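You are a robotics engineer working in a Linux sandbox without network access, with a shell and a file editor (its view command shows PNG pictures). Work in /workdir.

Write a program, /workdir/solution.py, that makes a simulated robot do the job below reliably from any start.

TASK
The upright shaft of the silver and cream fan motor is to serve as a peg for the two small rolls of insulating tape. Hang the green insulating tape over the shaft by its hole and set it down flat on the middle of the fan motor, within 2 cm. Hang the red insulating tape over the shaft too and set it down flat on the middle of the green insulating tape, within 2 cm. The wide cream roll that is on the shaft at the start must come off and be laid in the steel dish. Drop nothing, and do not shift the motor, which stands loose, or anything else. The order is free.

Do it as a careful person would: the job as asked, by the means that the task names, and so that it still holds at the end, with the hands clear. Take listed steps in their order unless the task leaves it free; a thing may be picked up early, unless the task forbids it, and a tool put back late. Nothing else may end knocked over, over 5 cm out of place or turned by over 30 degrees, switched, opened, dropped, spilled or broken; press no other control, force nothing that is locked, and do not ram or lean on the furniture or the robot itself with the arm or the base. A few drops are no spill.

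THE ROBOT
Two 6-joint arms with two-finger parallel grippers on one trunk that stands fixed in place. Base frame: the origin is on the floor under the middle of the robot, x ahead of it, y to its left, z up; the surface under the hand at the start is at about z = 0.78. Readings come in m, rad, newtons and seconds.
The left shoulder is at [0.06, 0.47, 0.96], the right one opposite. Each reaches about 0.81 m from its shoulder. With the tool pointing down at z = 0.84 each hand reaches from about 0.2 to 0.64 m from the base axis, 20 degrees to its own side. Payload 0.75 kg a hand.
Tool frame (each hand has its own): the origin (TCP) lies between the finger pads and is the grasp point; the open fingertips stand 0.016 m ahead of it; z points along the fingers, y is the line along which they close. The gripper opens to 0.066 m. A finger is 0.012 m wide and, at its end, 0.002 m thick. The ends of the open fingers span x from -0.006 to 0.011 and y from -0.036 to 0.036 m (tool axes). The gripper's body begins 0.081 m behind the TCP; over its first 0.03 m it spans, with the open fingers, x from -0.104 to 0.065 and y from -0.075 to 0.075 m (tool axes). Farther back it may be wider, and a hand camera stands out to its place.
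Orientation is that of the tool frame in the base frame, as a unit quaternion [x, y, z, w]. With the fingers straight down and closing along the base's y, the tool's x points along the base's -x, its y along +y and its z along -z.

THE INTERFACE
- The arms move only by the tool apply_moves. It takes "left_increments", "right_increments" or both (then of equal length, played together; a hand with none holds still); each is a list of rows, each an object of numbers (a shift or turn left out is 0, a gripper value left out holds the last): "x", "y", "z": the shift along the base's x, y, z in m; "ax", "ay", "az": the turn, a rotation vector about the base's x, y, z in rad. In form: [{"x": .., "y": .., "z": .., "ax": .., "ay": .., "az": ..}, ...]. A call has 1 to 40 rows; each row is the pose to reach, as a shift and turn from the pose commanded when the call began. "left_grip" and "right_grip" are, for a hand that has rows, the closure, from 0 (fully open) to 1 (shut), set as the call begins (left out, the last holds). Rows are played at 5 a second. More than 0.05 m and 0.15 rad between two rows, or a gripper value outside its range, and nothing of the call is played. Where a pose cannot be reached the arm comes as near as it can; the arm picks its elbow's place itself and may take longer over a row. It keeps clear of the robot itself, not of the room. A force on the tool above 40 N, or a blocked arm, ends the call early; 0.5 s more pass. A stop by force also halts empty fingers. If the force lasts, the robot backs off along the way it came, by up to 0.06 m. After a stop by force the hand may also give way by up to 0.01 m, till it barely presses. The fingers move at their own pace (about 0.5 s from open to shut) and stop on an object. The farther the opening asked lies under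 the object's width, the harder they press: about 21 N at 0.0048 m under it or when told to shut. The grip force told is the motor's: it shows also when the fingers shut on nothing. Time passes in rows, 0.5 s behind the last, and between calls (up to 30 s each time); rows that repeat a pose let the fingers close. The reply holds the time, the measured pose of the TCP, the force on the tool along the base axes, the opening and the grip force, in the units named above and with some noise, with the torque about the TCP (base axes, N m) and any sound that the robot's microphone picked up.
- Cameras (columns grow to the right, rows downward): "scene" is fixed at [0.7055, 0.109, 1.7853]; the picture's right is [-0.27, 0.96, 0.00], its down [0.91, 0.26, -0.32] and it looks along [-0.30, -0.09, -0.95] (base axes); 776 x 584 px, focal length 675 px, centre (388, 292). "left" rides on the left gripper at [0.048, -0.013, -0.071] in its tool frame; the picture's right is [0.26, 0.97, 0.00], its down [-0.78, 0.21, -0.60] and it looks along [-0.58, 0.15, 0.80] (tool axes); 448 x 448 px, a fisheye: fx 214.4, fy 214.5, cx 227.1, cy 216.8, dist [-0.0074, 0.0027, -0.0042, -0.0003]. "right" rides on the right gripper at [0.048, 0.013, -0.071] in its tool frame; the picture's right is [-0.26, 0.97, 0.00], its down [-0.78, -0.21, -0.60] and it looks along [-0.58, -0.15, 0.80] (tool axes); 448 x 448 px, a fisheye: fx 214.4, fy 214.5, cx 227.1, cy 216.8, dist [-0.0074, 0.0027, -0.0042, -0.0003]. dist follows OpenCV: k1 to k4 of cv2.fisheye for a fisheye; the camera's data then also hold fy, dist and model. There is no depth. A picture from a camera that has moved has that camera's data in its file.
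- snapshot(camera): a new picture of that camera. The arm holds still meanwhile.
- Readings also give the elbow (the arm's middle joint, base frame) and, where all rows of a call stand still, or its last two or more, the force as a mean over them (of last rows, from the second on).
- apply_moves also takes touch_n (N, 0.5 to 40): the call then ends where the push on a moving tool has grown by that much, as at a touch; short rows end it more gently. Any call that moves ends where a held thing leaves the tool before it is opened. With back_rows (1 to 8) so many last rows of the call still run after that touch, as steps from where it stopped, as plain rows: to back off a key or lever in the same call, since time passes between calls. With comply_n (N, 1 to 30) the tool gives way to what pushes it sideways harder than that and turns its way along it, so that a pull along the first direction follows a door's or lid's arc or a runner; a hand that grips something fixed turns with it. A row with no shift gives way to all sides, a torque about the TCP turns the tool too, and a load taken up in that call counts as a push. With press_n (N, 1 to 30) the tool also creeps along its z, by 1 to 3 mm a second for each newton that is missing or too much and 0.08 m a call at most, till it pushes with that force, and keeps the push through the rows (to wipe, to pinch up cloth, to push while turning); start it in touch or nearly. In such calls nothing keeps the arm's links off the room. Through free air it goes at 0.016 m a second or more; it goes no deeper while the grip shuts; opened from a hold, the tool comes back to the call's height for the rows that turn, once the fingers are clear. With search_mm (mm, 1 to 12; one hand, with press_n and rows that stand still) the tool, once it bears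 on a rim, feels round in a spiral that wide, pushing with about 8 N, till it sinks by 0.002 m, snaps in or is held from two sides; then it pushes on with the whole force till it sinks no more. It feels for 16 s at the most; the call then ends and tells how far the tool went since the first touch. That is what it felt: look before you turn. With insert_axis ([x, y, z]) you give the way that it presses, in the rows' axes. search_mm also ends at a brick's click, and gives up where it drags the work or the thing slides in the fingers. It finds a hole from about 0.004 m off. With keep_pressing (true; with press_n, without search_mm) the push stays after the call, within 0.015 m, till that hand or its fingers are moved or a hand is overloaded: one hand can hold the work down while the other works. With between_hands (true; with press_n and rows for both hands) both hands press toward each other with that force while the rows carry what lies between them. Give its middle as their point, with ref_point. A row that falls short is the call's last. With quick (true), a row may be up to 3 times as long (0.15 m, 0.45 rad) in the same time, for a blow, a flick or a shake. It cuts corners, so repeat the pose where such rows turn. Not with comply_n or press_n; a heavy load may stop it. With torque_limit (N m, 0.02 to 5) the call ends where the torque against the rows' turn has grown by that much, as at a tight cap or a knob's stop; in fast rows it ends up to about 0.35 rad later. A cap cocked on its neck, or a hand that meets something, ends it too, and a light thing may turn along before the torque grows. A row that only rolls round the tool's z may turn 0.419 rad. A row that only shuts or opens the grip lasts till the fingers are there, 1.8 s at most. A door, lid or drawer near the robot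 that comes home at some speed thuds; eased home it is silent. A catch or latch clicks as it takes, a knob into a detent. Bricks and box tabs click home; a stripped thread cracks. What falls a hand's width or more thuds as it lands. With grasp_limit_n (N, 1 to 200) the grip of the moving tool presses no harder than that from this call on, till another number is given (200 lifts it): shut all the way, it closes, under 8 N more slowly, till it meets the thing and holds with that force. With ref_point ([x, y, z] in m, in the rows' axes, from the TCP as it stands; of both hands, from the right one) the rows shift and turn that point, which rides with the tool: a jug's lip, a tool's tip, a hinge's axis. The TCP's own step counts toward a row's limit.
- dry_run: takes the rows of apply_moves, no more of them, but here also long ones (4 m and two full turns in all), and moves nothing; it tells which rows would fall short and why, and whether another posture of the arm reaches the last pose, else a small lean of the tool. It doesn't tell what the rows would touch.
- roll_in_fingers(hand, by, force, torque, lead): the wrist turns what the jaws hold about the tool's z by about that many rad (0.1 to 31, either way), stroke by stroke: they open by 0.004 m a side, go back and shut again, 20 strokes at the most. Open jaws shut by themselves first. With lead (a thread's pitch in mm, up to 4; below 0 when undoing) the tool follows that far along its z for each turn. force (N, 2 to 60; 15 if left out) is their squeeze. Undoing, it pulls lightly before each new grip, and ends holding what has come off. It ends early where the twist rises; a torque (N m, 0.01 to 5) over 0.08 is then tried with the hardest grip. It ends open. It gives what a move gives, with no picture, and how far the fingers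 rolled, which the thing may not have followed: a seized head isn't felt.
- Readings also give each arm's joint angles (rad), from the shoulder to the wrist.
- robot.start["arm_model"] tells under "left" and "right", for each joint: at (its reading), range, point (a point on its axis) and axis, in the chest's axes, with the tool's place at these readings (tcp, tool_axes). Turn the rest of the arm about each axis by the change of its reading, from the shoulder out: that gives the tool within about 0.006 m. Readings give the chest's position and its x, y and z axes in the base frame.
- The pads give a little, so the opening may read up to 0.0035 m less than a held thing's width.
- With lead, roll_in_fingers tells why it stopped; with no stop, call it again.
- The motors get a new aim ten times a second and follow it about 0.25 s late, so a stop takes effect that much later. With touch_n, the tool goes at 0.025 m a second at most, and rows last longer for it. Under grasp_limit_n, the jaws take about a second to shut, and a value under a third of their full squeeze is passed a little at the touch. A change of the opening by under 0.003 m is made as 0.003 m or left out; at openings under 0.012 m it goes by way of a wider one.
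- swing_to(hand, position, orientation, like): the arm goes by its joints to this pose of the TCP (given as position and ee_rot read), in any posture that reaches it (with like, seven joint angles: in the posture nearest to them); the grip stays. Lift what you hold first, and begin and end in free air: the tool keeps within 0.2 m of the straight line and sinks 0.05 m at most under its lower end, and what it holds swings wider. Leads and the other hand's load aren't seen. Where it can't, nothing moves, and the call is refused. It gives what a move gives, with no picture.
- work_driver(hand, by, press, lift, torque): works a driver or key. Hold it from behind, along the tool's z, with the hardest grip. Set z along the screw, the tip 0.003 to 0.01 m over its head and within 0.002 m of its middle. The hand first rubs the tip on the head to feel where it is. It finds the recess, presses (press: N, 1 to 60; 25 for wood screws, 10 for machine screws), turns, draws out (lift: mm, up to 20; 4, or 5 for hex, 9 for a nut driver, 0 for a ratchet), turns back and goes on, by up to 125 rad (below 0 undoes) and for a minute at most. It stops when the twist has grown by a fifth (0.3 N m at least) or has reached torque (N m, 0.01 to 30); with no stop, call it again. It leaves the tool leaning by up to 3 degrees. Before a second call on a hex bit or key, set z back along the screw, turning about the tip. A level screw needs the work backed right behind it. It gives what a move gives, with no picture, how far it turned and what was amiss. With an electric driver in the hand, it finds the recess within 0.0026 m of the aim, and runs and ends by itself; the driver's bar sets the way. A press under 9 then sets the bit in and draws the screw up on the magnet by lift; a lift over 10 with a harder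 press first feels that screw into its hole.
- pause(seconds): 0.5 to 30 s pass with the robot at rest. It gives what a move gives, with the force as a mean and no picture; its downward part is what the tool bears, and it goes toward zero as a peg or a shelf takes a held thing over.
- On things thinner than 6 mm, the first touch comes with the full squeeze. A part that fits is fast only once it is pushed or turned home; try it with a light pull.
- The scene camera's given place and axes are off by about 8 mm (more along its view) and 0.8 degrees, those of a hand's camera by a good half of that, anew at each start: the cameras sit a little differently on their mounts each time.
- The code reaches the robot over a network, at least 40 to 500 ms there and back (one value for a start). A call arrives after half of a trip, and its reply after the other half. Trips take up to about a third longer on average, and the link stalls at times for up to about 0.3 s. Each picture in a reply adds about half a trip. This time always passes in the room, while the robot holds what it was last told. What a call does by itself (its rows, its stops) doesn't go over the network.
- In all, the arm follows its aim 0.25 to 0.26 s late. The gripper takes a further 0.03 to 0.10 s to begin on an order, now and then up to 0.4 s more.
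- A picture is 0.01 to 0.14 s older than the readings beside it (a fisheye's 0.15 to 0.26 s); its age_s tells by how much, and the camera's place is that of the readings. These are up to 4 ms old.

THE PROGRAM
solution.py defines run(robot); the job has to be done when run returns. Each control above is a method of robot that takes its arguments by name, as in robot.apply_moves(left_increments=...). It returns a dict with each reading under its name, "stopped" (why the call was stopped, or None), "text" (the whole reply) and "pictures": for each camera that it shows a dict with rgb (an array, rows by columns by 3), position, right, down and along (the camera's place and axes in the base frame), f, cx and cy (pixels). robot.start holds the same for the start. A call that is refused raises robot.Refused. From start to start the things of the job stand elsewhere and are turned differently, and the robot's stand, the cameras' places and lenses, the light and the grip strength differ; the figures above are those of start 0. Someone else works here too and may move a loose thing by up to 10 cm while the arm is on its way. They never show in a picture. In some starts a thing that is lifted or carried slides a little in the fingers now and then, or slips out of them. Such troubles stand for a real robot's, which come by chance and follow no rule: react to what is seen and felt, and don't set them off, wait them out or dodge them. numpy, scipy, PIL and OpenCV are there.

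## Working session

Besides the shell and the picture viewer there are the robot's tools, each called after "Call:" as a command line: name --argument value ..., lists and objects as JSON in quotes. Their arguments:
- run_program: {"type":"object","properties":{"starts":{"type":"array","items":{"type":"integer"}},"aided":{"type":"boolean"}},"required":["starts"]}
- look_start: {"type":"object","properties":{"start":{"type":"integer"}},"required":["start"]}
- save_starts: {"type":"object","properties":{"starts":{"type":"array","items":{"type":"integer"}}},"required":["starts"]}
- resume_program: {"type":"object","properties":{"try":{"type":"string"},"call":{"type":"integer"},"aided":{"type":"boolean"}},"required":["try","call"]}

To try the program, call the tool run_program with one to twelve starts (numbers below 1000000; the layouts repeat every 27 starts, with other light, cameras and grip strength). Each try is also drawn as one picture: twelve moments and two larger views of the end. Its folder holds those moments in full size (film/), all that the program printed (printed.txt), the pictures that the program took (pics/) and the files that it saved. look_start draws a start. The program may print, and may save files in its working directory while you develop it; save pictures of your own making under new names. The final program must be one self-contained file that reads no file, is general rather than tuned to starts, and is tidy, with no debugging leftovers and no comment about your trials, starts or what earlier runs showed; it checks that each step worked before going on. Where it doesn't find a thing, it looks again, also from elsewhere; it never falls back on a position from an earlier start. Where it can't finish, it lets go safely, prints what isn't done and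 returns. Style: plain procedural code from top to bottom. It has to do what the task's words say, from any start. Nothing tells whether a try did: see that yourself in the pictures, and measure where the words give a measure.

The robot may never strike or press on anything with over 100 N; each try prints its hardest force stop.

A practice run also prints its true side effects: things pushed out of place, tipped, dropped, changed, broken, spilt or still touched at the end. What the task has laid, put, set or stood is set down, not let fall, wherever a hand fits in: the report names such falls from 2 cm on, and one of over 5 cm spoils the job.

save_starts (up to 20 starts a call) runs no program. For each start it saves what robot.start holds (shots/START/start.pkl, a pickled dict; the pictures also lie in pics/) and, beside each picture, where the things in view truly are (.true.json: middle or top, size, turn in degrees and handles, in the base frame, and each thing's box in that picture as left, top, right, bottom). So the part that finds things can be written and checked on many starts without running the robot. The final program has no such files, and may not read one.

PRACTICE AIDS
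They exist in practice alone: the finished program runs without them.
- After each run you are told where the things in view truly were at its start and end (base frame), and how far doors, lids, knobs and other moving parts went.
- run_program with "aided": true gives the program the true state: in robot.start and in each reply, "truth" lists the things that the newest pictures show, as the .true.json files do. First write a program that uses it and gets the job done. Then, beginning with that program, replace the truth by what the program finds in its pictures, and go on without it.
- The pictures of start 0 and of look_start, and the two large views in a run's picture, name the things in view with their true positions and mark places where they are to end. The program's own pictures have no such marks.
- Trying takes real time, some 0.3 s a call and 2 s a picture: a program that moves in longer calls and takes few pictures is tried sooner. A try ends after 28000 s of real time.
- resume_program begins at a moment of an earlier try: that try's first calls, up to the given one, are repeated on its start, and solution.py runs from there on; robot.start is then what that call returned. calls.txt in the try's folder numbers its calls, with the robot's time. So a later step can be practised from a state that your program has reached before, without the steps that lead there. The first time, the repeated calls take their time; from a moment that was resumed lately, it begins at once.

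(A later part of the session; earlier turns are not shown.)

```bash
cd /workdir; cat dev/p1_geometry.py dev/p2_vision.py
```

```text
"""Lay the cream roll in the steel dish, then stack the green and the red tape on the motor's shaft.

The scene camera tells roughly where things are. All fine work goes by the hand cameras: the outline
of each round thing is fitted in the picture, which gives its place relative to the fingers. The same
fits tell how far the arm's joints truly stand from their readings.
"""
import cv2
import numpy as np
from scipy.spatial.transform import Rotation

UP = np.array([0.0, 0.0, 1.0])
LEVEL = np.eye(3)
TABLE_Z = 0.78
OPEN = 0.066


class Trouble(Exception):
    """A step did not work; the message says why."""


# ---------------------------------------------------------------- geometry

def unit(v):
    return v / np.maximum(np.linalg.norm(v, axis=-1, keepdims=True), 1e-12)


def turn(rotation_vector):
    return cv2.Rodrigues(np.asarray(rotation_vector, float))[0]


def turn_of(matrix):
    return Rotation.from_matrix(matrix).as_rotvec()


def turn_onto(a, b):
    """The smallest rotation that takes the unit vector a to b."""
    cross = np.cross(a, b)
    return turn(unit(cross) * np.arctan2(np.linalg.norm(cross), a @ b))


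def degrees_between(a, b):
    return np.degrees(np.arccos(np.clip(a @ b, -1, 1)))


def flat(v):
    return v * [1.0, 1.0, 0.0]


def apart(a, b):
    """Distance as seen from above."""
    return np.linalg.norm(flat(a - b))


def jacobian(function, x):
    here = function(x)
    return here, np.stack([(function(x + 1e-6 * e) - here) / 1e-6 for e in np.eye(len(x))], 1)


# ---------------------------------------------------------------- what the things look like
# An edge is known by what is greater on its inner side (a minus sign: on its outer side).
BRIGHT, GREENER, REDDER, ANY = 1, 2, 3, 4
CHANNELS = np.array([[0, 0, 0], [0.33, 0.34, 0.33], [-1, 1, 0], [1, -1, 0], [0, 0, 0]], np.float32)

# Shapes stand on z = 0 around the z axis.
#   rings:  radius, z, the way its wall faces (1 out, -1 in), the way its face looks (1 up, -1 down),
#           edge kind where only one of the two is seen, edge kind where both are
#   sides:  radius, lower z, upper z, edge kind
#   solids: inner radius, outer radius, lower z, upper z
TAPE_RADIUS, TAPE_HEIGHT = 0.031, 0.019
ROLL_HOLE, ROLL_RADIUS, ROLL_HEIGHT = 0.038, 0.056, 0.025
DISH_FLOOR, DISH_HEIGHT, DISH_Z = 0.014, 0.042, 0.782
MOTOR_TOP, HUB_TOP, SHAFT_TOP, SHAFT_RADIUS = 0.072, 0.082, 0.178, 0.0063


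def tape_shape(name, colour):
    return dict(name=name,
                rings=[(TAPE_RADIUS, 0, 1, -1, colour, 0), (TAPE_RADIUS, TAPE_HEIGHT, 1, 1, colour, BRIGHT),
                       (0.0209, TAPE_HEIGHT, 0, 1, -colour, 0)],
                sides=[(TAPE_RADIUS, 0.002, 0.017, colour)],
                solids=[(0.017, TAPE_RADIUS, 0, TAPE_HEIGHT)])


GREEN = tape_shape("green tape", GREENER)
RED = tape_shape("red tape", REDDER)
ROLL = dict(name="cream roll",
            rings=[(ROLL_RADIUS, ROLL_HEIGHT, 1, 1, ANY, BRIGHT), (ROLL_HOLE, ROLL_HEIGHT, -1, 1, -BRIGHT, -BRIGHT),
                   (ROLL_RADIUS, 0, 1, -1, ANY, 0)],
            sides=[(ROLL_RADIUS, 0.003, 0.022, ANY)],
            solids=[(ROLL_HOLE, ROLL_RADIUS, 0, ROLL_HEIGHT)])
DISH = dict(name="steel dish",
            rings=[(0.074, DISH_HEIGHT, 1, 1, ANY, ANY), (0.062, DISH_FLOOR, 0, 1, ANY, 0)],
            sides=[],
            solids=[(0.071, 0.074, 0.036, DISH_HEIGHT), (0.067, 0.071, 0.026, 0.038)])
MOTOR = dict(name="fan motor",
             rings=[],
             sides=[(SHAFT_RADIUS, HUB_TOP + 0.003, SHAFT_TOP - 0.003, ANY)],
             solids=[(-1, 0.08, 0, 0.05), (-1, 0.06, 0, MOTOR_TOP), (-1, 0.018, 0, HUB_TOP),
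                     (-1, SHAFT_RADIUS, 0, SHAFT_TOP)])

# A finger's outline in the tool frame (y counted from the pad): from, to, outward direction, points.
FINGER_EDGES = [((-0.0020, 0.0004, 0.012), (-0.0211, 0.0058, -0.040), (0, -1, 0), 20),
                ((0.0010, 0.0001, 0.016), (0.0075, 0.0, 0.0162), (0, -1, 0.3), 6),
                ((0.0098, 0.0029, 0.014), (0.0155, 0.0160, -0.015), (0.5, 1, 0.3), 14)]


# ---------------------------------------------------------------- fitting shapes to pictures

def make_view(picture):
    view = {key: picture[key] for key in ("f", "fy", "cx", "cy", "dist") if key in picture}
    view["eye"] = np.array(picture["position"], float)
    view["axes"] = Rotation.from_matrix(np.array([picture["right"], picture["down"], picture["along"]]).T).as_matrix()
    view["image"] = cv2.GaussianBlur(picture["rgb"].astype(np.float32), (0, 0), 0.7)
    return view


def project(view, points):
    local = (points - view["eye"]) @ view["axes"]
    if "dist" in view:
        radius = np.hypot(local[..., 0], local[..., 1])
        angle = np.arctan2(radius, local[..., 2])
        scale = angle * np.polyval([*view["dist"][::-1], 1], angle ** 2) / np.maximum(radius, 1e-9)
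    else:
        scale = 1 / np.maximum(local[..., 2], 1e-3)
    return np.stack([view["cx"] + view["f"] * scale * local[..., 0],
                     view["cy"] + view.get("fy", view["f"]) * scale * local[..., 1]], -1) - 0.5


def in_picture(view, pixels):
    height, width = view["image"].shape[:2]
    u, v = pixels[..., 0], pixels[..., 1]
    inside = (u > 3) & (u < width - 4) & (v > 3) & (v < height - 4)
    if "dist" in view:
        inside &= np.hypot(u - view["cx"], v - view["cy"]) < width / 2
    return inside


def colours_at(image, pixels):
    return cv2.remap(image, pixels.astype(np.float32), None, cv2.INTER_LINEAR, borderMode=cv2.BORDER_REPLICATE)


def contrast(step, kinds):
    """How strongly a colour step (inside less outside) speaks for each kind of edge."""
    named = np.einsum("...nc,nc->...n", step, CHANNELS[np.abs(kinds)] * np.sign(kinds)[:, None].astype(np.float32))
    any_step = np.sqrt(step.mean(-1) ** 2 + np.sum(np.diff(step, axis=-1) ** 2, -1))
    return np.where(kinds == ANY, any_step, named)


def sight_lines(points, eye):
    return points[:, None] + unit(eye - points)[:, None] * np.arange(0.001, 0.2, 0.001)[:, None]


def in_solids(points, solids, grow):
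    radius, z = np.hypot(points[..., 0], points[..., 1]), points[..., 2]
    inside = np.zeros(z.shape, bool)
    for inner, outer, low, high in solids:
        inside |= (radius > inner - grow) & (radius < outer + grow) & (z > low - grow) & (z < high + grow)
    return inside


def in_fingers(points, gap, grow):
    x, out, back = points[..., 0], np.abs(points[..., 1]) - gap / 2, 0.016 - points[..., 2]
    return ((back > -grow) & (back < 0.085) & (x > -0.0006 - 0.37 * back - grow) & (x < 0.0095 + 0.26 * back + grow)
            & (out > 0.1 * back - grow) & (out < 0.002 + 0.45 * back + grow))


def hidden(view, points, others):
    """Which points lie behind the fingers or behind other things that were found in this view."""
    lines = sight_lines(points, view["eye"])
    covered = np.zeros(lines.shape[:2], bool)
    if "tool" in view:
        covered |= in_fingers((lines - view["tool"][0]) @ view["tool"][1], view["gap"], 0.0015)
    for other in others:
        covered |= in_solids((lines - other["at"]) @ other["axes"], other["shape"]["solids"], 0.0007)[:] \
            & (np.arange(lines.shape[1]) > 2)
    return covered.any(1)


def outline(shape, eye, count=72):
    """Points on the edges seen from eye (in the shape's frame): place, tangent, outward direction, kind."""
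    if "edges" in shape:
        return shape["edges"]
    angles = np.arange(count) * 2 * np.pi / count
    radial = np.stack([np.cos(angles), np.sin(angles), 0 * angles], -1)
    parts = []
    for radius, z, wall, face, if_one, if_both in shape["rings"]:
        points = radial * radius + z * UP
        wall_seen, face_seen = np.sum((eye - points) * radial, -1) * wall > 0, (eye[2] - z) * face > 0
        kinds = np.where(wall_seen & face_seen, if_both, np.where(wall_seen | face_seen, if_one, 0))
        parts.append((points, np.cross(UP, radial), radial, kinds))
    distance = np.hypot(eye[0], eye[1])
    for radius, low, high, kind in shape["sides"]:
        if distance > 1.2 * radius:
            heights = np.linspace(low, high, max(3, int((high - low) * count / 0.2)))
            for side in (-1, 1):
                angle = np.arctan2(eye[1], eye[0]) + side * np.arccos(radius / distance)
                outward = np.tile([np.cos(angle), np.sin(angle), 0], (len(heights), 1))
                parts.append((outward * radius + heights[:, None] * UP, 0 * outward + UP, outward,
                              np.full(len(heights), kind)))
    points, tangents, outward, kinds = map(np.concatenate, zip(*parts))
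    seen = (kinds != 0) & ~in_solids(sight_lines(points, eye), shape["solids"], -0.0005).any(1)
    return points[seen], tangents[seen], outward[seen], kinds[seen]


def edges_in_view(view, shape, at, axes, others, count=72):
    """The shape's visible edge points: place, pixel, outward normal in the picture, kind."""
    points, tangents, outward, kinds = outline(shape, (view["eye"] - at) @ axes, count)
    points = points @ axes.T + at
    pixels = project(view, points)
    normals = unit(project(view, points + 1e-4 * tangents @ axes.T) - pixels)[:, ::-1] * [1, -1]
    normals *= np.sign(np.sum(normals * (project(view, points + 1e-4 * outward @ axes.T) - pixels), -1))[:, None]
    seen = ~hidden(view, points, others)
    return points[seen], pixels[seen], normals[seen], kinds[seen]


def nearest_edges(view, pixels, normals, kinds, reach):
    """For each point, the shift along its normal to the best edge nearby, and that edge's strength."""
    shifts = np.arange(-reach - 1.5, reach + 1.6, 0.5)
    colours = colours_at(view["image"], pixels + shifts[:, None, None] * normals)
    strength, shifts = contrast(colours[:-6] - colours[6:], kinds), shifts[3:-3]
    peaks = np.zeros(strength.shape, bool)
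    peaks[1:-1] = (strength[1:-1] >= strength[:-2]) & (strength[1:-1] > strength[2:]) & (strength[1:-1] > 0)
    merit = np.sqrt(strength * peaks + 0.0) * np.exp(-0.5 * (shifts[:, None] / reach) ** 2)
    best, each = np.clip(merit.argmax(0), 1, len(shifts) - 2), np.arange(len(pixels))
    before, peak, after = strength[best - 1, each], strength[best, each], strength[best + 1, each]
    shift = shifts[best] + 0.25 * (before - after) / np.minimum(before - 2 * peak + after, -1e-6)
    return shift * peaks[best, each], peak * peaks[best, each]


def fit_shape(view, shape, at, axes, others=(), doubt=(0.03, 0.03, 0.03, 0.1, 0.1, 0.1), reaches=(8, 6, 4, 3, 2, 2)):
    """Move the shape from a first guess until its edges lie on the picture's. None if too little of it shows."""
    first_at, first_axes, trust = at, axes, 1 / np.square(doubt)
    for reach in reaches:
        points, pixels, normals, kinds = edges_in_view(view, shape, at, axes, others)
        inside = in_picture(view, pixels)
        if inside.sum() < 20:
            return None
        points, pixels, normals, kinds = points[inside], pixels[inside], normals[inside], kinds[inside]
        shift, strength = nearest_edges(view, pixels, normals, kinds, reach)
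        slope = np.stack([np.sum((project(view, points + 1e-5 * e) - pixels) * normals, -1) / 1e-5 for e in LEVEL], -1)
        slope = np.hstack([slope, np.cross(points - at, slope)])
        so_far = np.r_[at - first_at, turn_of(axes @ first_axes.T)]
        clear, step = np.clip((strength - 4) / 12, 0, 1), np.zeros(6)
        for slack in reach / np.arange(1, 5):
            weight = clear / (1 + ((shift - slope @ step) / slack) ** 2) ** 2
            information = slope.T @ (slope * weight[:, None]) + np.diag(trust)
            step = np.linalg.solve(information, slope.T @ (weight * shift) - trust * so_far)
        at, axes = at + step[:3], turn(step[3:]) @ axes
    agree = clear * (np.abs(shift - slope @ step) < 1)
    return dict(shape=shape, at=at, axes=axes, match=agree.sum() / max(len(agree), 50),
                spread=np.sqrt(np.diag(np.linalg.inv(information))))


def likely_places(view, shape, at, axes, shifts, others, how_many):
    """The shifted places at which the shape's edges agree best with a blurred picture."""
    points, _, normals, kinds = edges_in_view(view, shape, at, axes, others, 36)
    if len(points) < 8:
        return []
    image, across, along = cv2.GaussianBlur(view["image"], (0, 0), 2), 2 * normals, normals[:, ::-1] * [2, -2]
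    scores = []
    for some in np.array_split(shifts, 1 + len(shifts) // 4000):
        pixels = project(view, points + some[:, None])
        strength = contrast(colours_at(image, pixels - across) - colours_at(image, pixels + across), kinds)
        strength -= np.abs(contrast(colours_at(image, pixels - along) - colours_at(image, pixels + along), kinds))
        scores.append(np.mean(np.tanh(strength / 20) * in_picture(view, pixels), -1))
    scores, places = np.concatenate(scores), []
    for _ in range(how_many):
        best = shifts[scores.argmax()]
        places.append(at + best)
        scores[np.linalg.norm(shifts - best, axis=1) < 0.008] = -np.inf
    return places


def best_fit(fits):
    return max(filter(None, fits), key=lambda fit: fit["match"], default=None)


def find_near(view, shape, at, axes=LEVEL, others=(), span=0.1, lean=0.1):
    """Find the shape within span (rad, as the camera sees it) of where it is expected."""
    sight = at - view["eye"]
    grid = np.arange(-span, span + 1e-6, 0.01)
    a, b, depth = (g.ravel() for g in np.meshgrid(grid, grid, 1 + np.linspace(-0.5, 0.5, 5) * min(span, 0.25)))
    rays = unit(np.stack([a, b, np.ones_like(a)], -1)) @ turn_onto(UP, unit(sight)).T
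    shifts = rays * depth[:, None] * np.linalg.norm(sight) - sight
    places = [at] + likely_places(view, shape, at, axes, shifts, others, 5)
    return best_fit(fit_shape(view, shape, place, axes, others, (0.03,) * 3 + (lean,) * 3) for place in places)


def find_in_scene(view, shape, z, others=()):
    """Search the whole working area for the shape standing at height z."""
    x, y = (g.ravel() for g in np.meshgrid(np.arange(0.2, 0.8, 0.004), np.arange(-0.55, 0.6, 0.004)))
    below = flat(view["eye"]) + z * UP
    places = likely_places(view, shape, below, LEVEL, np.stack([x, y, 0 * x + z], -1) - below, (), 8)
    return best_fit(fit_shape(view, shape, place, LEVEL, others, (0.03, 0.03, 0.01, 0.02, 0.02, 0.02), (4, 3, 2, 2))
                    for place in places)
```

```bash
cd /workdir; cat dev/p3_arm.py dev/p4_task.py dev/wrap.py dev/build.sh dev/show.py
```

```text
# ---------------------------------------------------------------- the arms
# "q" are the joint angles as read. The true angles are q + offsets, and the offsets are learnt from pictures.
# A goal is a dict: the tool-frame "point" is to be "at" a place, the tool-frame direction "up" is to be
# vertical, and the fingers are to head "swing" rad to the left of the arm's own plane.
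JOINTS = [0, 1, 3, 4, 5, 6]
PAD = np.array([0.004, 0.0, 0.007])
LAG_RISING = np.array([0.002, -0.003, 0.004, 0.002, 0.003, 0.002])
LAG_FALLING = np.array([-0.002, -0.033, -0.010, -0.002, -0.008, -0.002])


def make_arm(robot, name):
    model, chest = robot.start["arm_model"][name], np.array(robot.start["chest position"])
    arm = dict(robot=robot, name=name, offsets=np.zeros(6), offset_doubt=np.eye(6) * 0.05 ** 2, last_look=None,
               lag_rising=LAG_RISING.copy(), lag_falling=LAG_FALLING.copy(), holds=None,
               zero=np.array(model["at"])[JOINTS], limits=np.array(model["range"])[JOINTS] + [0.1, -0.1],
               joint_axes=unit(np.array(model["axis"])[JOINTS]), joint_points=np.array(model["point"])[JOINTS] + chest,
               tcp=np.array(model["tcp"]) + chest, tool_axes=Rotation.from_matrix(np.array(model["tool_axes"]).T).as_matrix())
    arm["shoulder"] = arm["joint_points"][1]
    arm["wrist"] = (arm["joint_points"][4] - arm["tcp"]) @ arm["tool_axes"]
    camera = make_view(robot.start["pictures"][name])
    arm["told_mount"] = (camera["eye"] - arm["tcp"]) @ arm["tool_axes"], arm["tool_axes"].T @ camera["axes"]
    arm["mount"] = arm["told_mount"]
    take_readings(arm, robot.start)
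    return arm


def forward(arm, q):
    """The tool's place and axes at these joint angles."""
    axes, shift = LEVEL, np.zeros(3)
    for axis, point, angle in zip(arm["joint_axes"], arm["joint_points"], q - arm["zero"]):
        step = turn(axis * angle)
        shift, axes = shift + axes @ (point - step @ point), axes @ step
    return axes @ arm["tcp"] + shift, axes @ arm["tool_axes"]


def true_pose(arm, q=None):
    return forward(arm, (arm["q"] if q is None else q) + arm["offsets"])


def solve_joints(arm, miss, q, steps=12):
    for _ in range(steps):
        error, slope = jacobian(miss, q)
        step = np.linalg.solve(slope.T @ slope + 1e-6 * np.eye(6), -slope.T @ error)
        q = np.clip(q + step / max(1, np.abs(step).max() / 0.3), *arm["limits"].T)
        if np.abs(step).max() < 1e-4:
            break
    return q


def joints_at(arm, place, axes, near):
    """The joint angles close to near that put the tool, as read, at this pose."""
    def miss(q):
        p, r = forward(arm, q)
        return np.r_[p - place, 0.2 * np.cross(axes.T, r.T).sum(0) / 2, 0.01 * (q - near)]
    return solve_joints(arm, miss, near)


def take_readings(arm, reply):
    name = arm["name"]
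    arm["q"] = joints_at(arm, np.array(reply[name + "_position"]), Rotation.from_quat(reply[name + "_ee_rot"]).as_matrix(),
                         np.array(reply[name + "_joint angles"])[JOINTS])
    arm["gap"] = reply[name + "_finger_gap"]


def swing_of(arm, place, axes):
    plane, fingers = place + axes @ arm["wrist"] - arm["shoulder"], axes[:, 2]
    return np.arctan2(plane[0] * fingers[1] - plane[1] * fingers[0], plane[:2] @ fingers[:2])


def leaning(degrees):
    """The tool-frame direction that is vertical when the fingers lean forward by so much."""
    return np.array([-np.sin(np.radians(degrees)), 0.0, -np.cos(np.radians(degrees))])


def make_goal(at, up, point=PAD, swing=0.0):
    return dict(at=np.array(at, float), up=up, point=point, swing=swing)


def goal_miss(arm, goal, q):
    place, axes = true_pose(arm, q)
    return np.r_[place + axes @ goal["point"] - goal["at"], 0.2 * (axes @ goal["up"] - UP),
                 0.05 * (swing_of(arm, place, axes) - goal["swing"]), 0.004 * (q[3] + arm["offsets"][3])]


def joints_for(arm, goal, near, steps=12):
    return solve_joints(arm, lambda q: goal_miss(arm, goal, q), near, steps)


def where_now(arm, goal):
    """The goal, with the same point, that the arm meets as it stands."""
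    place, axes = true_pose(arm)
    return make_goal(place + axes @ goal["point"], UP @ axes, goal["point"], swing_of(arm, place, axes))


def joint_path(arm, start, goal, q, fractions):
    path = []
    for f in fractions:
        between = {key: start[key] + f * (goal[key] - start[key]) for key in goal}
        q = joints_for(arm, dict(between, up=unit(between["up"])), q)
        path.append(q)


def swing_to(arm, q):
    """Go by the joints; this also makes the commanded pose known."""
    place, axes = forward(arm, q)
    reply = arm["robot"].swing_to(hand=arm["name"], position=place.tolist(),
                                  orientation=Rotation.from_matrix(axes).as_quat().tolist(),
                                  like=np.insert(q, 2, 0).tolist())
    arm["command"] = q
    take_readings(arm, reply)


def play(arm, commands, **options):
    """Play a list of commanded joint angles as rows, split where the steps would be too long."""
    dense, last = [], arm["command"]
    for q in commands:
        (p0, r0), (p1, r1) = forward(arm, last), forward(arm, q)
        parts = 1 + int(max(np.linalg.norm(p1 - p0) / 0.045, np.linalg.norm(turn_of(r1 @ r0.T)) / 0.13,
                            np.abs(q - last).max() / 0.25))
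        dense += [last + (q - last) * (k + 1) / parts for k in range(parts)]
        last = q
    for first in range(0, len(dense), 40):
        p0, r0 = forward(arm, arm["command"])
        poses = [forward(arm, q) for q in dense[first:first + 40]]
        rows = [dict(zip(("x", "y", "z", "ax", "ay", "az"), np.r_[p - p0, turn_of(r @ r0.T)].tolist())) for p, r in poses]
        reply = arm["robot"].apply_moves(**{arm["name"] + "_increments": rows}, **options)
        take_readings(arm, reply)
        if reply["stopped"]:
            arm["command"] = arm["q"] + (arm["lag_rising"] + arm["lag_falling"]) / 2
            raise Trouble(f"the {arm['name']} hand was stopped: {reply['stopped']}")
        arm["command"] = dense[first:first + 40][-1]


def follow(arm, path):
    """Follow a joint path, leading each joint by the lag that its friction causes in that direction."""
    began, last, lag = arm["q"], arm["q"].copy(), arm["command"] - arm["q"]
    commands, rose, fell = [], np.zeros(6, bool), np.zeros(6, bool)
    for q in path:
        rising, falling = q - last > 0.0008, q - last < -0.0008
        lag = np.where(rising, np.maximum(lag, arm["lag_rising"]), np.where(falling, np.minimum(lag, arm["lag_falling"]), lag))
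        last = np.where(rising | falling, q, last)
        rose, fell = rose | rising, fell | falling
        commands.append(q + lag)
    play(arm, commands + commands[-1:])
    moved, lag = arm["q"] - began, arm["command"] - arm["q"]
    arm["lag_rising"] = np.where(rose & ~fell & (moved > 0.0015), np.minimum(lag - 0.001, LAG_RISING + 0.008), arm["lag_rising"])
    arm["lag_falling"] = np.where(fell & ~rose & (moved < -0.0015), np.maximum(lag + 0.001, LAG_FALLING - 0.012), arm["lag_falling"])


def move(arm, goal, speed=0.12, within=None):
    """Take the goal's point along a straight line; with within, correct until it is that close."""
    start = where_now(arm, goal)
    seconds = max(np.linalg.norm(goal["at"] - start["at"]) / speed, degrees_between(goal["up"], start["up"]) / 25,
                  abs(goal["swing"] - start["swing"]) / 0.5)
    steps = 1 + int(seconds / 0.2)
    path = joint_path(arm, start, goal, arm["q"], (1 - np.cos(np.pi * np.arange(1, steps + 1) / steps)) / 2)
    if np.linalg.norm(goal_miss(arm, goal, path[-1])[:6]) > 0.01:
        raise Trouble(f"the {arm['name']} hand cannot reach {np.round(goal['at'], 3)}")
    follow(arm, path)
    for _ in range(6 if within else 0):
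        miss = goal_miss(arm, goal, arm["q"]) - goal_miss(arm, goal, path[-1])
        if np.linalg.norm(miss[:6] * [1, 1, 0.7, 0.4, 0.4, 0.4]) < within:
            break
        follow(arm, [joints_for(arm, goal, arm["q"])])


def shift(arm, by, speed=0.08):
    """Move the hand by so much without turning it."""
    goal = where_now(arm, dict(point=PAD))
    move(arm, dict(goal, at=goal["at"] + by), speed)


def set_gap(arm, gap):
    play(arm, [arm["command"]] * 4, **{arm["name"] + "_grip": float(np.clip(1 - gap / OPEN, 0, 1))})


def heading(arm):
    """The level directions ahead of the fingers and to their left."""
    left = unit(flat(true_pose(arm)[1][:, 1]))
    return np.cross(left, UP), left


def park_goal(arm):
    return make_goal(arm["shoulder"] + [0.36, 0.03 * np.sign(arm["shoulder"][1]), 0.16], leaning(75))


# ---------------------------------------------------------------- looking with a hand

def look(arm):
    """A new picture of the hand's camera, placed where that camera truly is."""
    view = make_view(arm["robot"].snapshot(camera=arm["name"])["pictures"][arm["name"]])
    axes = view["axes"] @ arm["told_mount"][1].T
    arm["q"] = joints_at(arm, view["eye"] - axes @ arm["told_mount"][0], axes, arm["q"])
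    return place_view(arm, view)


def place_view(arm, view):
    place, axes = true_pose(arm)
    return dict(view, eye=place + axes @ arm["mount"][0], axes=axes @ arm["mount"][1], tool=(place, axes), gap=arm["gap"])


def find_camera_mount(arm):
    """Fit the open fingers' outline, to learn where the camera sits on the hand."""
    parts = []
    for side in ([1, 1, 1], [1, -1, 1]):
        for a, b, outward, count in FINGER_EDGES:
            points = (np.linspace(a, b, count) + [0, arm["gap"] / 2, 0]) * side
            parts.append((points, 0 * points + unit(points[-1] - points[0]), 0 * points + np.multiply(outward, side),
                          np.full(count, -BRIGHT)))
    fingers = dict(edges=tuple(map(np.concatenate, zip(*parts))))
    view = make_view(arm["robot"].snapshot(camera=arm["name"])["pictures"][arm["name"]])
    view["image"] = np.maximum(view["image"], make_view(arm["robot"].start["pictures"][arm["name"]])["image"])
    view["eye"], view["axes"] = eye, axes = arm["told_mount"]
    shifts = np.stack(np.meshgrid(*[np.arange(-0.012, 0.0121, 0.001)] * 3), -1).reshape(-1, 3)
    fit = best_fit(fit_shape(view, fingers, place, LEVEL, (), (0.004,) * 3 + (0.005,) * 3, (4, 3, 2, 2))
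                   for place in likely_places(view, fingers, np.zeros(3), LEVEL, shifts, (), 3))
    if not fit or fit["match"] < 0.6:
        return False
    arm["mount"] = (eye - fit["at"]) @ fit["axes"], fit["axes"].T @ axes
    return True


def in_tool(arm, thing):
    place, axes = true_pose(arm)
    return dict(thing, at=(thing["at"] - place) @ axes, axes=axes.T @ thing["axes"])


def in_room(arm, thing):
    place, axes = true_pose(arm)
    return dict(thing, at=place + axes @ thing["at"], axes=axes @ thing["axes"])


def learn_offsets(arm, thing, z):
    """A thing known to stand upright at height z corrects the joint offsets. Returns it in the corrected frame."""
    local = in_tool(arm, thing)
    if arm["last_look"] is not None:
        arm["offset_doubt"] = arm["offset_doubt"] + np.eye(6) * (0.002 + 0.015 * min(1, np.linalg.norm(arm["q"] - arm["last_look"]))) ** 2
    arm["last_look"] = arm["q"]

    def miss(offsets):
        place, axes = forward(arm, arm["q"] + offsets)
        return np.r_[(axes @ local["axes"][:, 2])[:2], (place + axes @ local["at"])[2] - z]
    error, slope = jacobian(miss, arm["offsets"])
    noise = np.diag(np.square(np.r_[thing["spread"][3:5] + 0.003, 0.001]))
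    gain = arm["offset_doubt"] @ slope.T @ np.linalg.inv(slope @ arm["offset_doubt"] @ slope.T + noise)
    arm["offsets"] = arm["offsets"] - gain @ error
    arm["offset_doubt"] = (np.eye(6) - gain @ slope) @ arm["offset_doubt"]
    return in_room(arm, local)


def sight(arm, shape, at, z, span, others=(), view=None):
    view = view or look(arm)
    thing = find_near(view, shape, at, LEVEL, others, span)
    if not thing or thing["match"] < 0.5:
        raise Trouble("lost " + shape["name"])
    return learn_offsets(arm, thing, z)

def see_held(arm, view):
    guess = in_room(arm, arm["holds"])
    thing = find_near(view, guess["shape"], guess["at"], guess["axes"], (), 0.06, 0.2)
    arm["holds"] = in_tool(arm, thing)
    return thing

def held_goal(arm, at):
    return make_goal(at, arm["holds"]["axes"][:, 2], arm["holds"]["at"])

def radial(arm, at):
    ahead = unit(flat(at - arm["shoulder"]))
    return ahead, np.cross(UP, ahead)

def run(robot):
    left, right = make_arm(robot, "left"), make_arm(robot, "right")
    for arm in (left, right):
        swing_to(arm, joints_for(arm, park_goal(arm), np.array([0, -0.5, 2.3, 0, 0.1, 0]), 30))
        find_camera_mount(arm)
    scene = make_view(robot.snapshot(camera="scene")["pictures"]["scene"])
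    roll = find_in_scene(scene, ROLL, TABLE_Z + MOTOR_TOP)
    dish = find_in_scene(scene, DISH, DISH_Z)
    motor_at = flat(roll["at"]) + TABLE_Z * UP
    arm, up, z = left, leaning(35), TABLE_Z + MOTOR_TOP
    at = flat(roll["at"]) + z * UP
    ahead, side = radial(arm, at)
    move(arm, make_goal(at - 0.07 * ahead + 0.03 * side + 0.14 * UP, up), 0.15)
    set_gap(arm, 0.036)
    roll = sight(arm, ROLL, at, z, 0.3)
    for back, high in ((0.03, 0.06), (0.012, 0.02)):
        ahead, side = heading(arm)
        move(arm, make_goal(roll["at"] - back * ahead + 0.049 * side + (ROLL_HEIGHT + high) * UP, up), 0.08, 0.002)
        roll = sight(arm, ROLL, roll["at"], z, 0.08)
    ahead, side = heading(arm)
    move(arm, make_goal(roll["at"] - 0.007 * ahead + 0.049 * side + (ROLL_HEIGHT - 0.005) * UP, up), 0.04, 0.0015)
    roll = sight(arm, ROLL, roll["at"], z, 0.05)
    set_gap(arm, 0)
    arm["holds"] = in_tool(arm, roll)
    roll = see_held(arm, look(arm))
    start = roll["at"]
    move(arm, held_goal(arm, start + 0.05 * UP), 0.06)
    see_held(arm, look(arm))
    move(arm, held_goal(arm, start + 0.135 * UP), 0.06, 0.005)
    see_held(arm, look(arm))
    at = flat(dish["at"]) + DISH_Z * UP
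    ahead, side = radial(arm, at)
    move(arm, held_goal(arm, flat(at - 0.03 * ahead) + 0.98 * UP), 0.1)
    move(arm, held_goal(arm, at - 0.03 * ahead + 0.13 * UP), 0.1)
    span = 0.3
    for high in (0.06, 0.035, 0.008, -0.002):
        view = look(arm)
        roll = see_held(arm, view)
        dish = sight(arm, DISH, at, DISH_Z, span, [roll], view)
        at, span = dish["at"], 0.06
        ahead, side = heading(arm)
        move(arm, held_goal(arm, at - 0.0025 * side + 0.001 * ahead + (DISH_FLOOR + high) * UP), 0.05, 0.0015 if high > 0 else None)
    view = look(arm); roll = see_held(arm, view); dish = sight(arm, DISH, at, DISH_Z, span, [roll], view)
    set_gap(arm, arm["gap"] + 0.007)
    arm["holds"] = None
    shift(arm, 0.06 * UP, 0.05)
    look(arm)
    shift(arm, 0.1 * UP)
    move(arm, park_goal(arm), 0.15)
    robot.snapshot(camera="scene")
    arm = right
    ahead, side = radial(arm, motor_at)
    for back, high in ((0.08, 0.24), (0.03, 0.23), (0.0, 0.215), (0.06, 0.16), (0.06, 0.125)):
        move(arm, make_goal(motor_at - back * ahead + high * UP, leaning(42)), 0.12, 0.003)
        look(arm)


# ---- development logging
import pickle as _pk, traceback as _tb, time as _time
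_log = open("log.txt", "w"); _rec = []; _st = {"t": 0, "pic": 0, "n": 0, "calls": 0}
np.set_printoptions(precision=1, suppress=True, linewidth=220)
def _say(*a): print("%4d %6.1f" % (_st["calls"], _st["t"]), *a, file=_log, flush=True)
def _fs(f): return "none" if not f else "m%.2f at %s tilt %s sd %s" % (f["match"], f["at"] * 1000, np.degrees(f["axes"][:2, 2]), f["spread"][:5] * [1e3, 1e3, 1e3, 57, 57])
def _store(view, shape, f, others, args):
    v = {k: (x if k != "image" else None) for k, x in view.items()}
    _rec.append(dict(n=_st["n"], pic=_st["pic"], view=v, name=shape.get("name", "fingers"), fit=f, others=list(others), args=args)); _st["n"] += 1
_find_near, _find_in_scene, _move, _learn, _set_gap, _mount, _run, _follow = find_near, find_in_scene, move, learn_offsets, set_gap, find_camera_mount, run, follow
def find_near(view, shape, at, axes=LEVEL, others=(), span=0.1, lean=0.1):
    f = _find_near(view, shape, at, axes, others, span, lean)
    _say("  #%d find" % _st["n"], shape["name"], _fs(f), "d", "" if not f else (f["at"] - at) * 1000, "tool", "" if not f or "tool" not in view else (f["at"] - view["tool"][0]) @ view["tool"][1] * 1000)
    _store(view, shape, f, others, (at, axes, span, lean)); return f
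def find_in_scene(view, shape, z, others=()):
    f = _find_in_scene(view, shape, z, others); _say("  #%d scene" % _st["n"], shape["name"], _fs(f)); _store(view, shape, f, others, (z,)); return f
def follow(arm, path, *a, **k):
    _st["follows"] = _st.get("follows", 0) + 1; q0 = arm["q"]
    try: return _follow(arm, path, *a, **k)
    finally: _jl.append((arm["name"], q0, np.array(path), arm["command"], arm["q"]))
_jl = []
def move(arm, goal, *a, **k):
    _st["follows"] = 0
    try: return _move(arm, goal, *a, **k)
    finally:
        m = goal_miss(arm, goal, arm["q"])
        _say("move", arm["name"][0], goal["at"] * 1000, "miss", m[:3] * 1000, np.degrees(m[3:5] * 5), "n", _st["follows"], "q", np.round(arm["q"], 2).tolist())
def learn_offsets(arm, thing, z):
    r = _learn(arm, thing, z); _say("     offsets", np.degrees(arm["offsets"]), "->", r["at"] * 1000, np.degrees(r["axes"][:2, 2])); return r
def set_gap(arm, gap, *a, **k):
    r = _set_gap(arm, gap, *a, **k); _say("gap", round(gap, 4), "->", arm["gap"]); return r
def find_camera_mount(arm):
    r = _mount(arm); _say("mount", r, (arm["mount"][0] - arm["told_mount"][0]) * 1000, np.degrees(turn_of(arm["mount"][1] @ arm["told_mount"][1].T))); return r
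class _Robot:
    def __init__(s, r): s.r = r; s.start = r.start; s.Refused = r.Refused
    def __getattr__(s, name):
        def call(**k):
            r = getattr(s.r, name)(**k); _st["calls"] += 1; _st["t"] = r.get("t", _st["t"])
            if name == "snapshot":
                _st["pic"] = "%03d_%s" % (_st["calls"], k["camera"])
                if r.get("truth"): _say("  truth", [(o["name"][:4], o["centre"], o.get("tilt")) for o in r["truth"] if "tape" in o["name"] and "centre" in o])
            if r.get("stopped"): _say("STOPPED", r["stopped"])
            if r.get("sound") or "sound" in r.get("text", ""): _say("SOUND", [l for l in r["text"].split("\n") if "sound" in l])
            return r
        return call
def run(robot):
    t0 = _time.process_time()
    try: _run(_Robot(robot))
    except Exception: _say(_tb.format_exc()); print("EXC", _tb.format_exc()[-200:])
    finally: _say("cpu", _time.process_time() - t0); _pk.dump((_rec, _jl), open("rec.pkl", "wb"))
#!/bin/bash
cd /workdir/dev; cat p1_geometry.py p2_vision.py p3_arm.py p4_task.py > sol.py
if [ "$1" = final ]; then cp sol.py ../solution.py; else cat sol.py wrap.py > ../solution.py; fi
"""show.py run out cols ids... : overlays of recorded fits"""
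import sys,pickle,cv2,numpy as np
sys.path.insert(0,'/workdir/dev')
import sol
from mont import mont
def load(run): return pickle.load(open(f'/workdir/runs/{run}/rec.pkl','rb'))[0]
def rgb(run,pic): return cv2.imread(f'/workdir/runs/{run}/pics/{pic}.png')[...,::-1].copy()
def view(run,r):
    v=dict(r['view']); v['rgb']=rgb(run,r['pic']); v['image']=cv2.GaussianBlur(v['rgb'].astype(np.float32),(0,0),0.7); return v
def draw(v,fits,others=(),size=150,out=450,at=None):
    f0=[f for f in fits if f]
    c=sol.project(v,(f0[0]['at']+f0[0]['axes'][:,2]*(0.09 if 'motor' in f0[0]['shape']['name'] else 0.015)) if at is None else at); s=out/(2*size)
    o=np.clip(c-size,0,np.array(v['rgb'].shape[1::-1])-2*size).astype(int)
    im=cv2.resize(v['rgb'][o[1]:o[1]+2*size,o[0]:o[0]+2*size],(out,out),interpolation=cv2.INTER_CUBIC)
    for f in f0:
        P,uv,n,K=sol.edges_in_view(v,f['shape'],f['at'],f['axes'],others)
        if not len(P): continue
        sh,st=sol.nearest_edges(v,uv,n,K,2)
        for u,g in zip(uv,(st>8)&(np.abs(sh)<1)): cv2.circle(im,tuple(np.round(((u-o+0.5)*s-0.5)*16).astype(int).tolist()),16,(0,255,255) if g else (255,0,255),-1,cv2.LINE_AA,4)
    return im
if __name__=='__main__':
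    run=sys.argv[1]; R=load(run); ids=list(map(int,sys.argv[4:]))
    mont([draw(view(run,R[i]),[R[i]['fit']],R[i]['others'],at=None if R[i]['fit'] else R[i]['args'][0]) for i in ids],int(sys.argv[3]),sys.argv[2],['%d %s %.2f'%(i,R[i]['name'],R[i]['fit']['match'] if R[i]['fit'] else 0) for i in ids])
```

Call:
run_program --starts '[0]' --aided true

```text
start 0: the program ran to its end; ended at 90 s after 54 calls; force stops 0; side effects: none; picture: runs/006_start0/film.png
truly, at the start (base frame, m): masking tape middle [0.45, 0.05, 0.864], turned -90.0 degrees; screw dish top [0.621, 0.303, 0.796], turned 114.0 degrees; insulating tape middle [0.425, -0.264, 0.789], turned -132.0 degrees; ceiling fan motor middle [0.45, 0.05, 0.821], turned -90.0 degrees; insulating tape middle [0.5, -0.122, 0.789], turned -178.0 degrees; fan motor shaft middle [0.45, 0.05, 0.911], turned to -0.0 degrees (shut 0.0, open 360.0); steel parts dish middle [0.621, 0.303, 0.803], turned 114.0 degrees
truly, at the end (base frame, m): masking tape middle [0.621, 0.299, 0.808], turned -69.0 degrees; screw dish top [0.621, 0.303, 0.796], turned 114.0 degrees; insulating tape middle [0.425, -0.264, 0.789], turned -132.0 degrees; ceiling fan motor middle [0.45, 0.05, 0.821], turned -90.0 degrees; insulating tape middle [0.5, -0.122, 0.789], turned -178.0 degrees; fan motor shaft middle [0.45, 0.05, 0.911], turned to -0.0 degrees (shut 0.0, open 360.0); steel parts dish middle [0.621, 0.303, 0.803], turned 114.0 degrees; iron soleplate middle [0.813, 0.065, 0.815], turned 147.0 degrees; black rag middle [0.776, -0.225, 0.799], its own corners [[0.762, -0.06, 0.785], [0.686, -0.375, 0.785], [0.806, -0.374, 0.785], [0.879, -0.082, 0.809]], 56% lying open; iron heel cover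 middle [0.842, 0.157, 0.813], turned -112.0 degrees
truly, parts that move: fan motor shaft turns from 0 (shut) to 360 (open) degrees: -0 at the start, -0 to -0 on the way, -0 at the end; test socket switch turns from -9 (shut) to 9 (open) degrees: -9 at the start, -9 to -9 on the way, -9 at the end; router supply switch turns from -9 (shut) to 9 (open) degrees: -9 at the start, -9 to -9 on the way, -9 at the end; bit case lid turns from 0 (shut) to 165 (open) degrees: -0 at the start, -0 to -0 on the way, -0 at the end; large fibre router front antenna turns from 4 (shut) to 95 (open) degrees: 4.4 at the start, 4.4 to 4.4 on the way, 4.4 at the end
```

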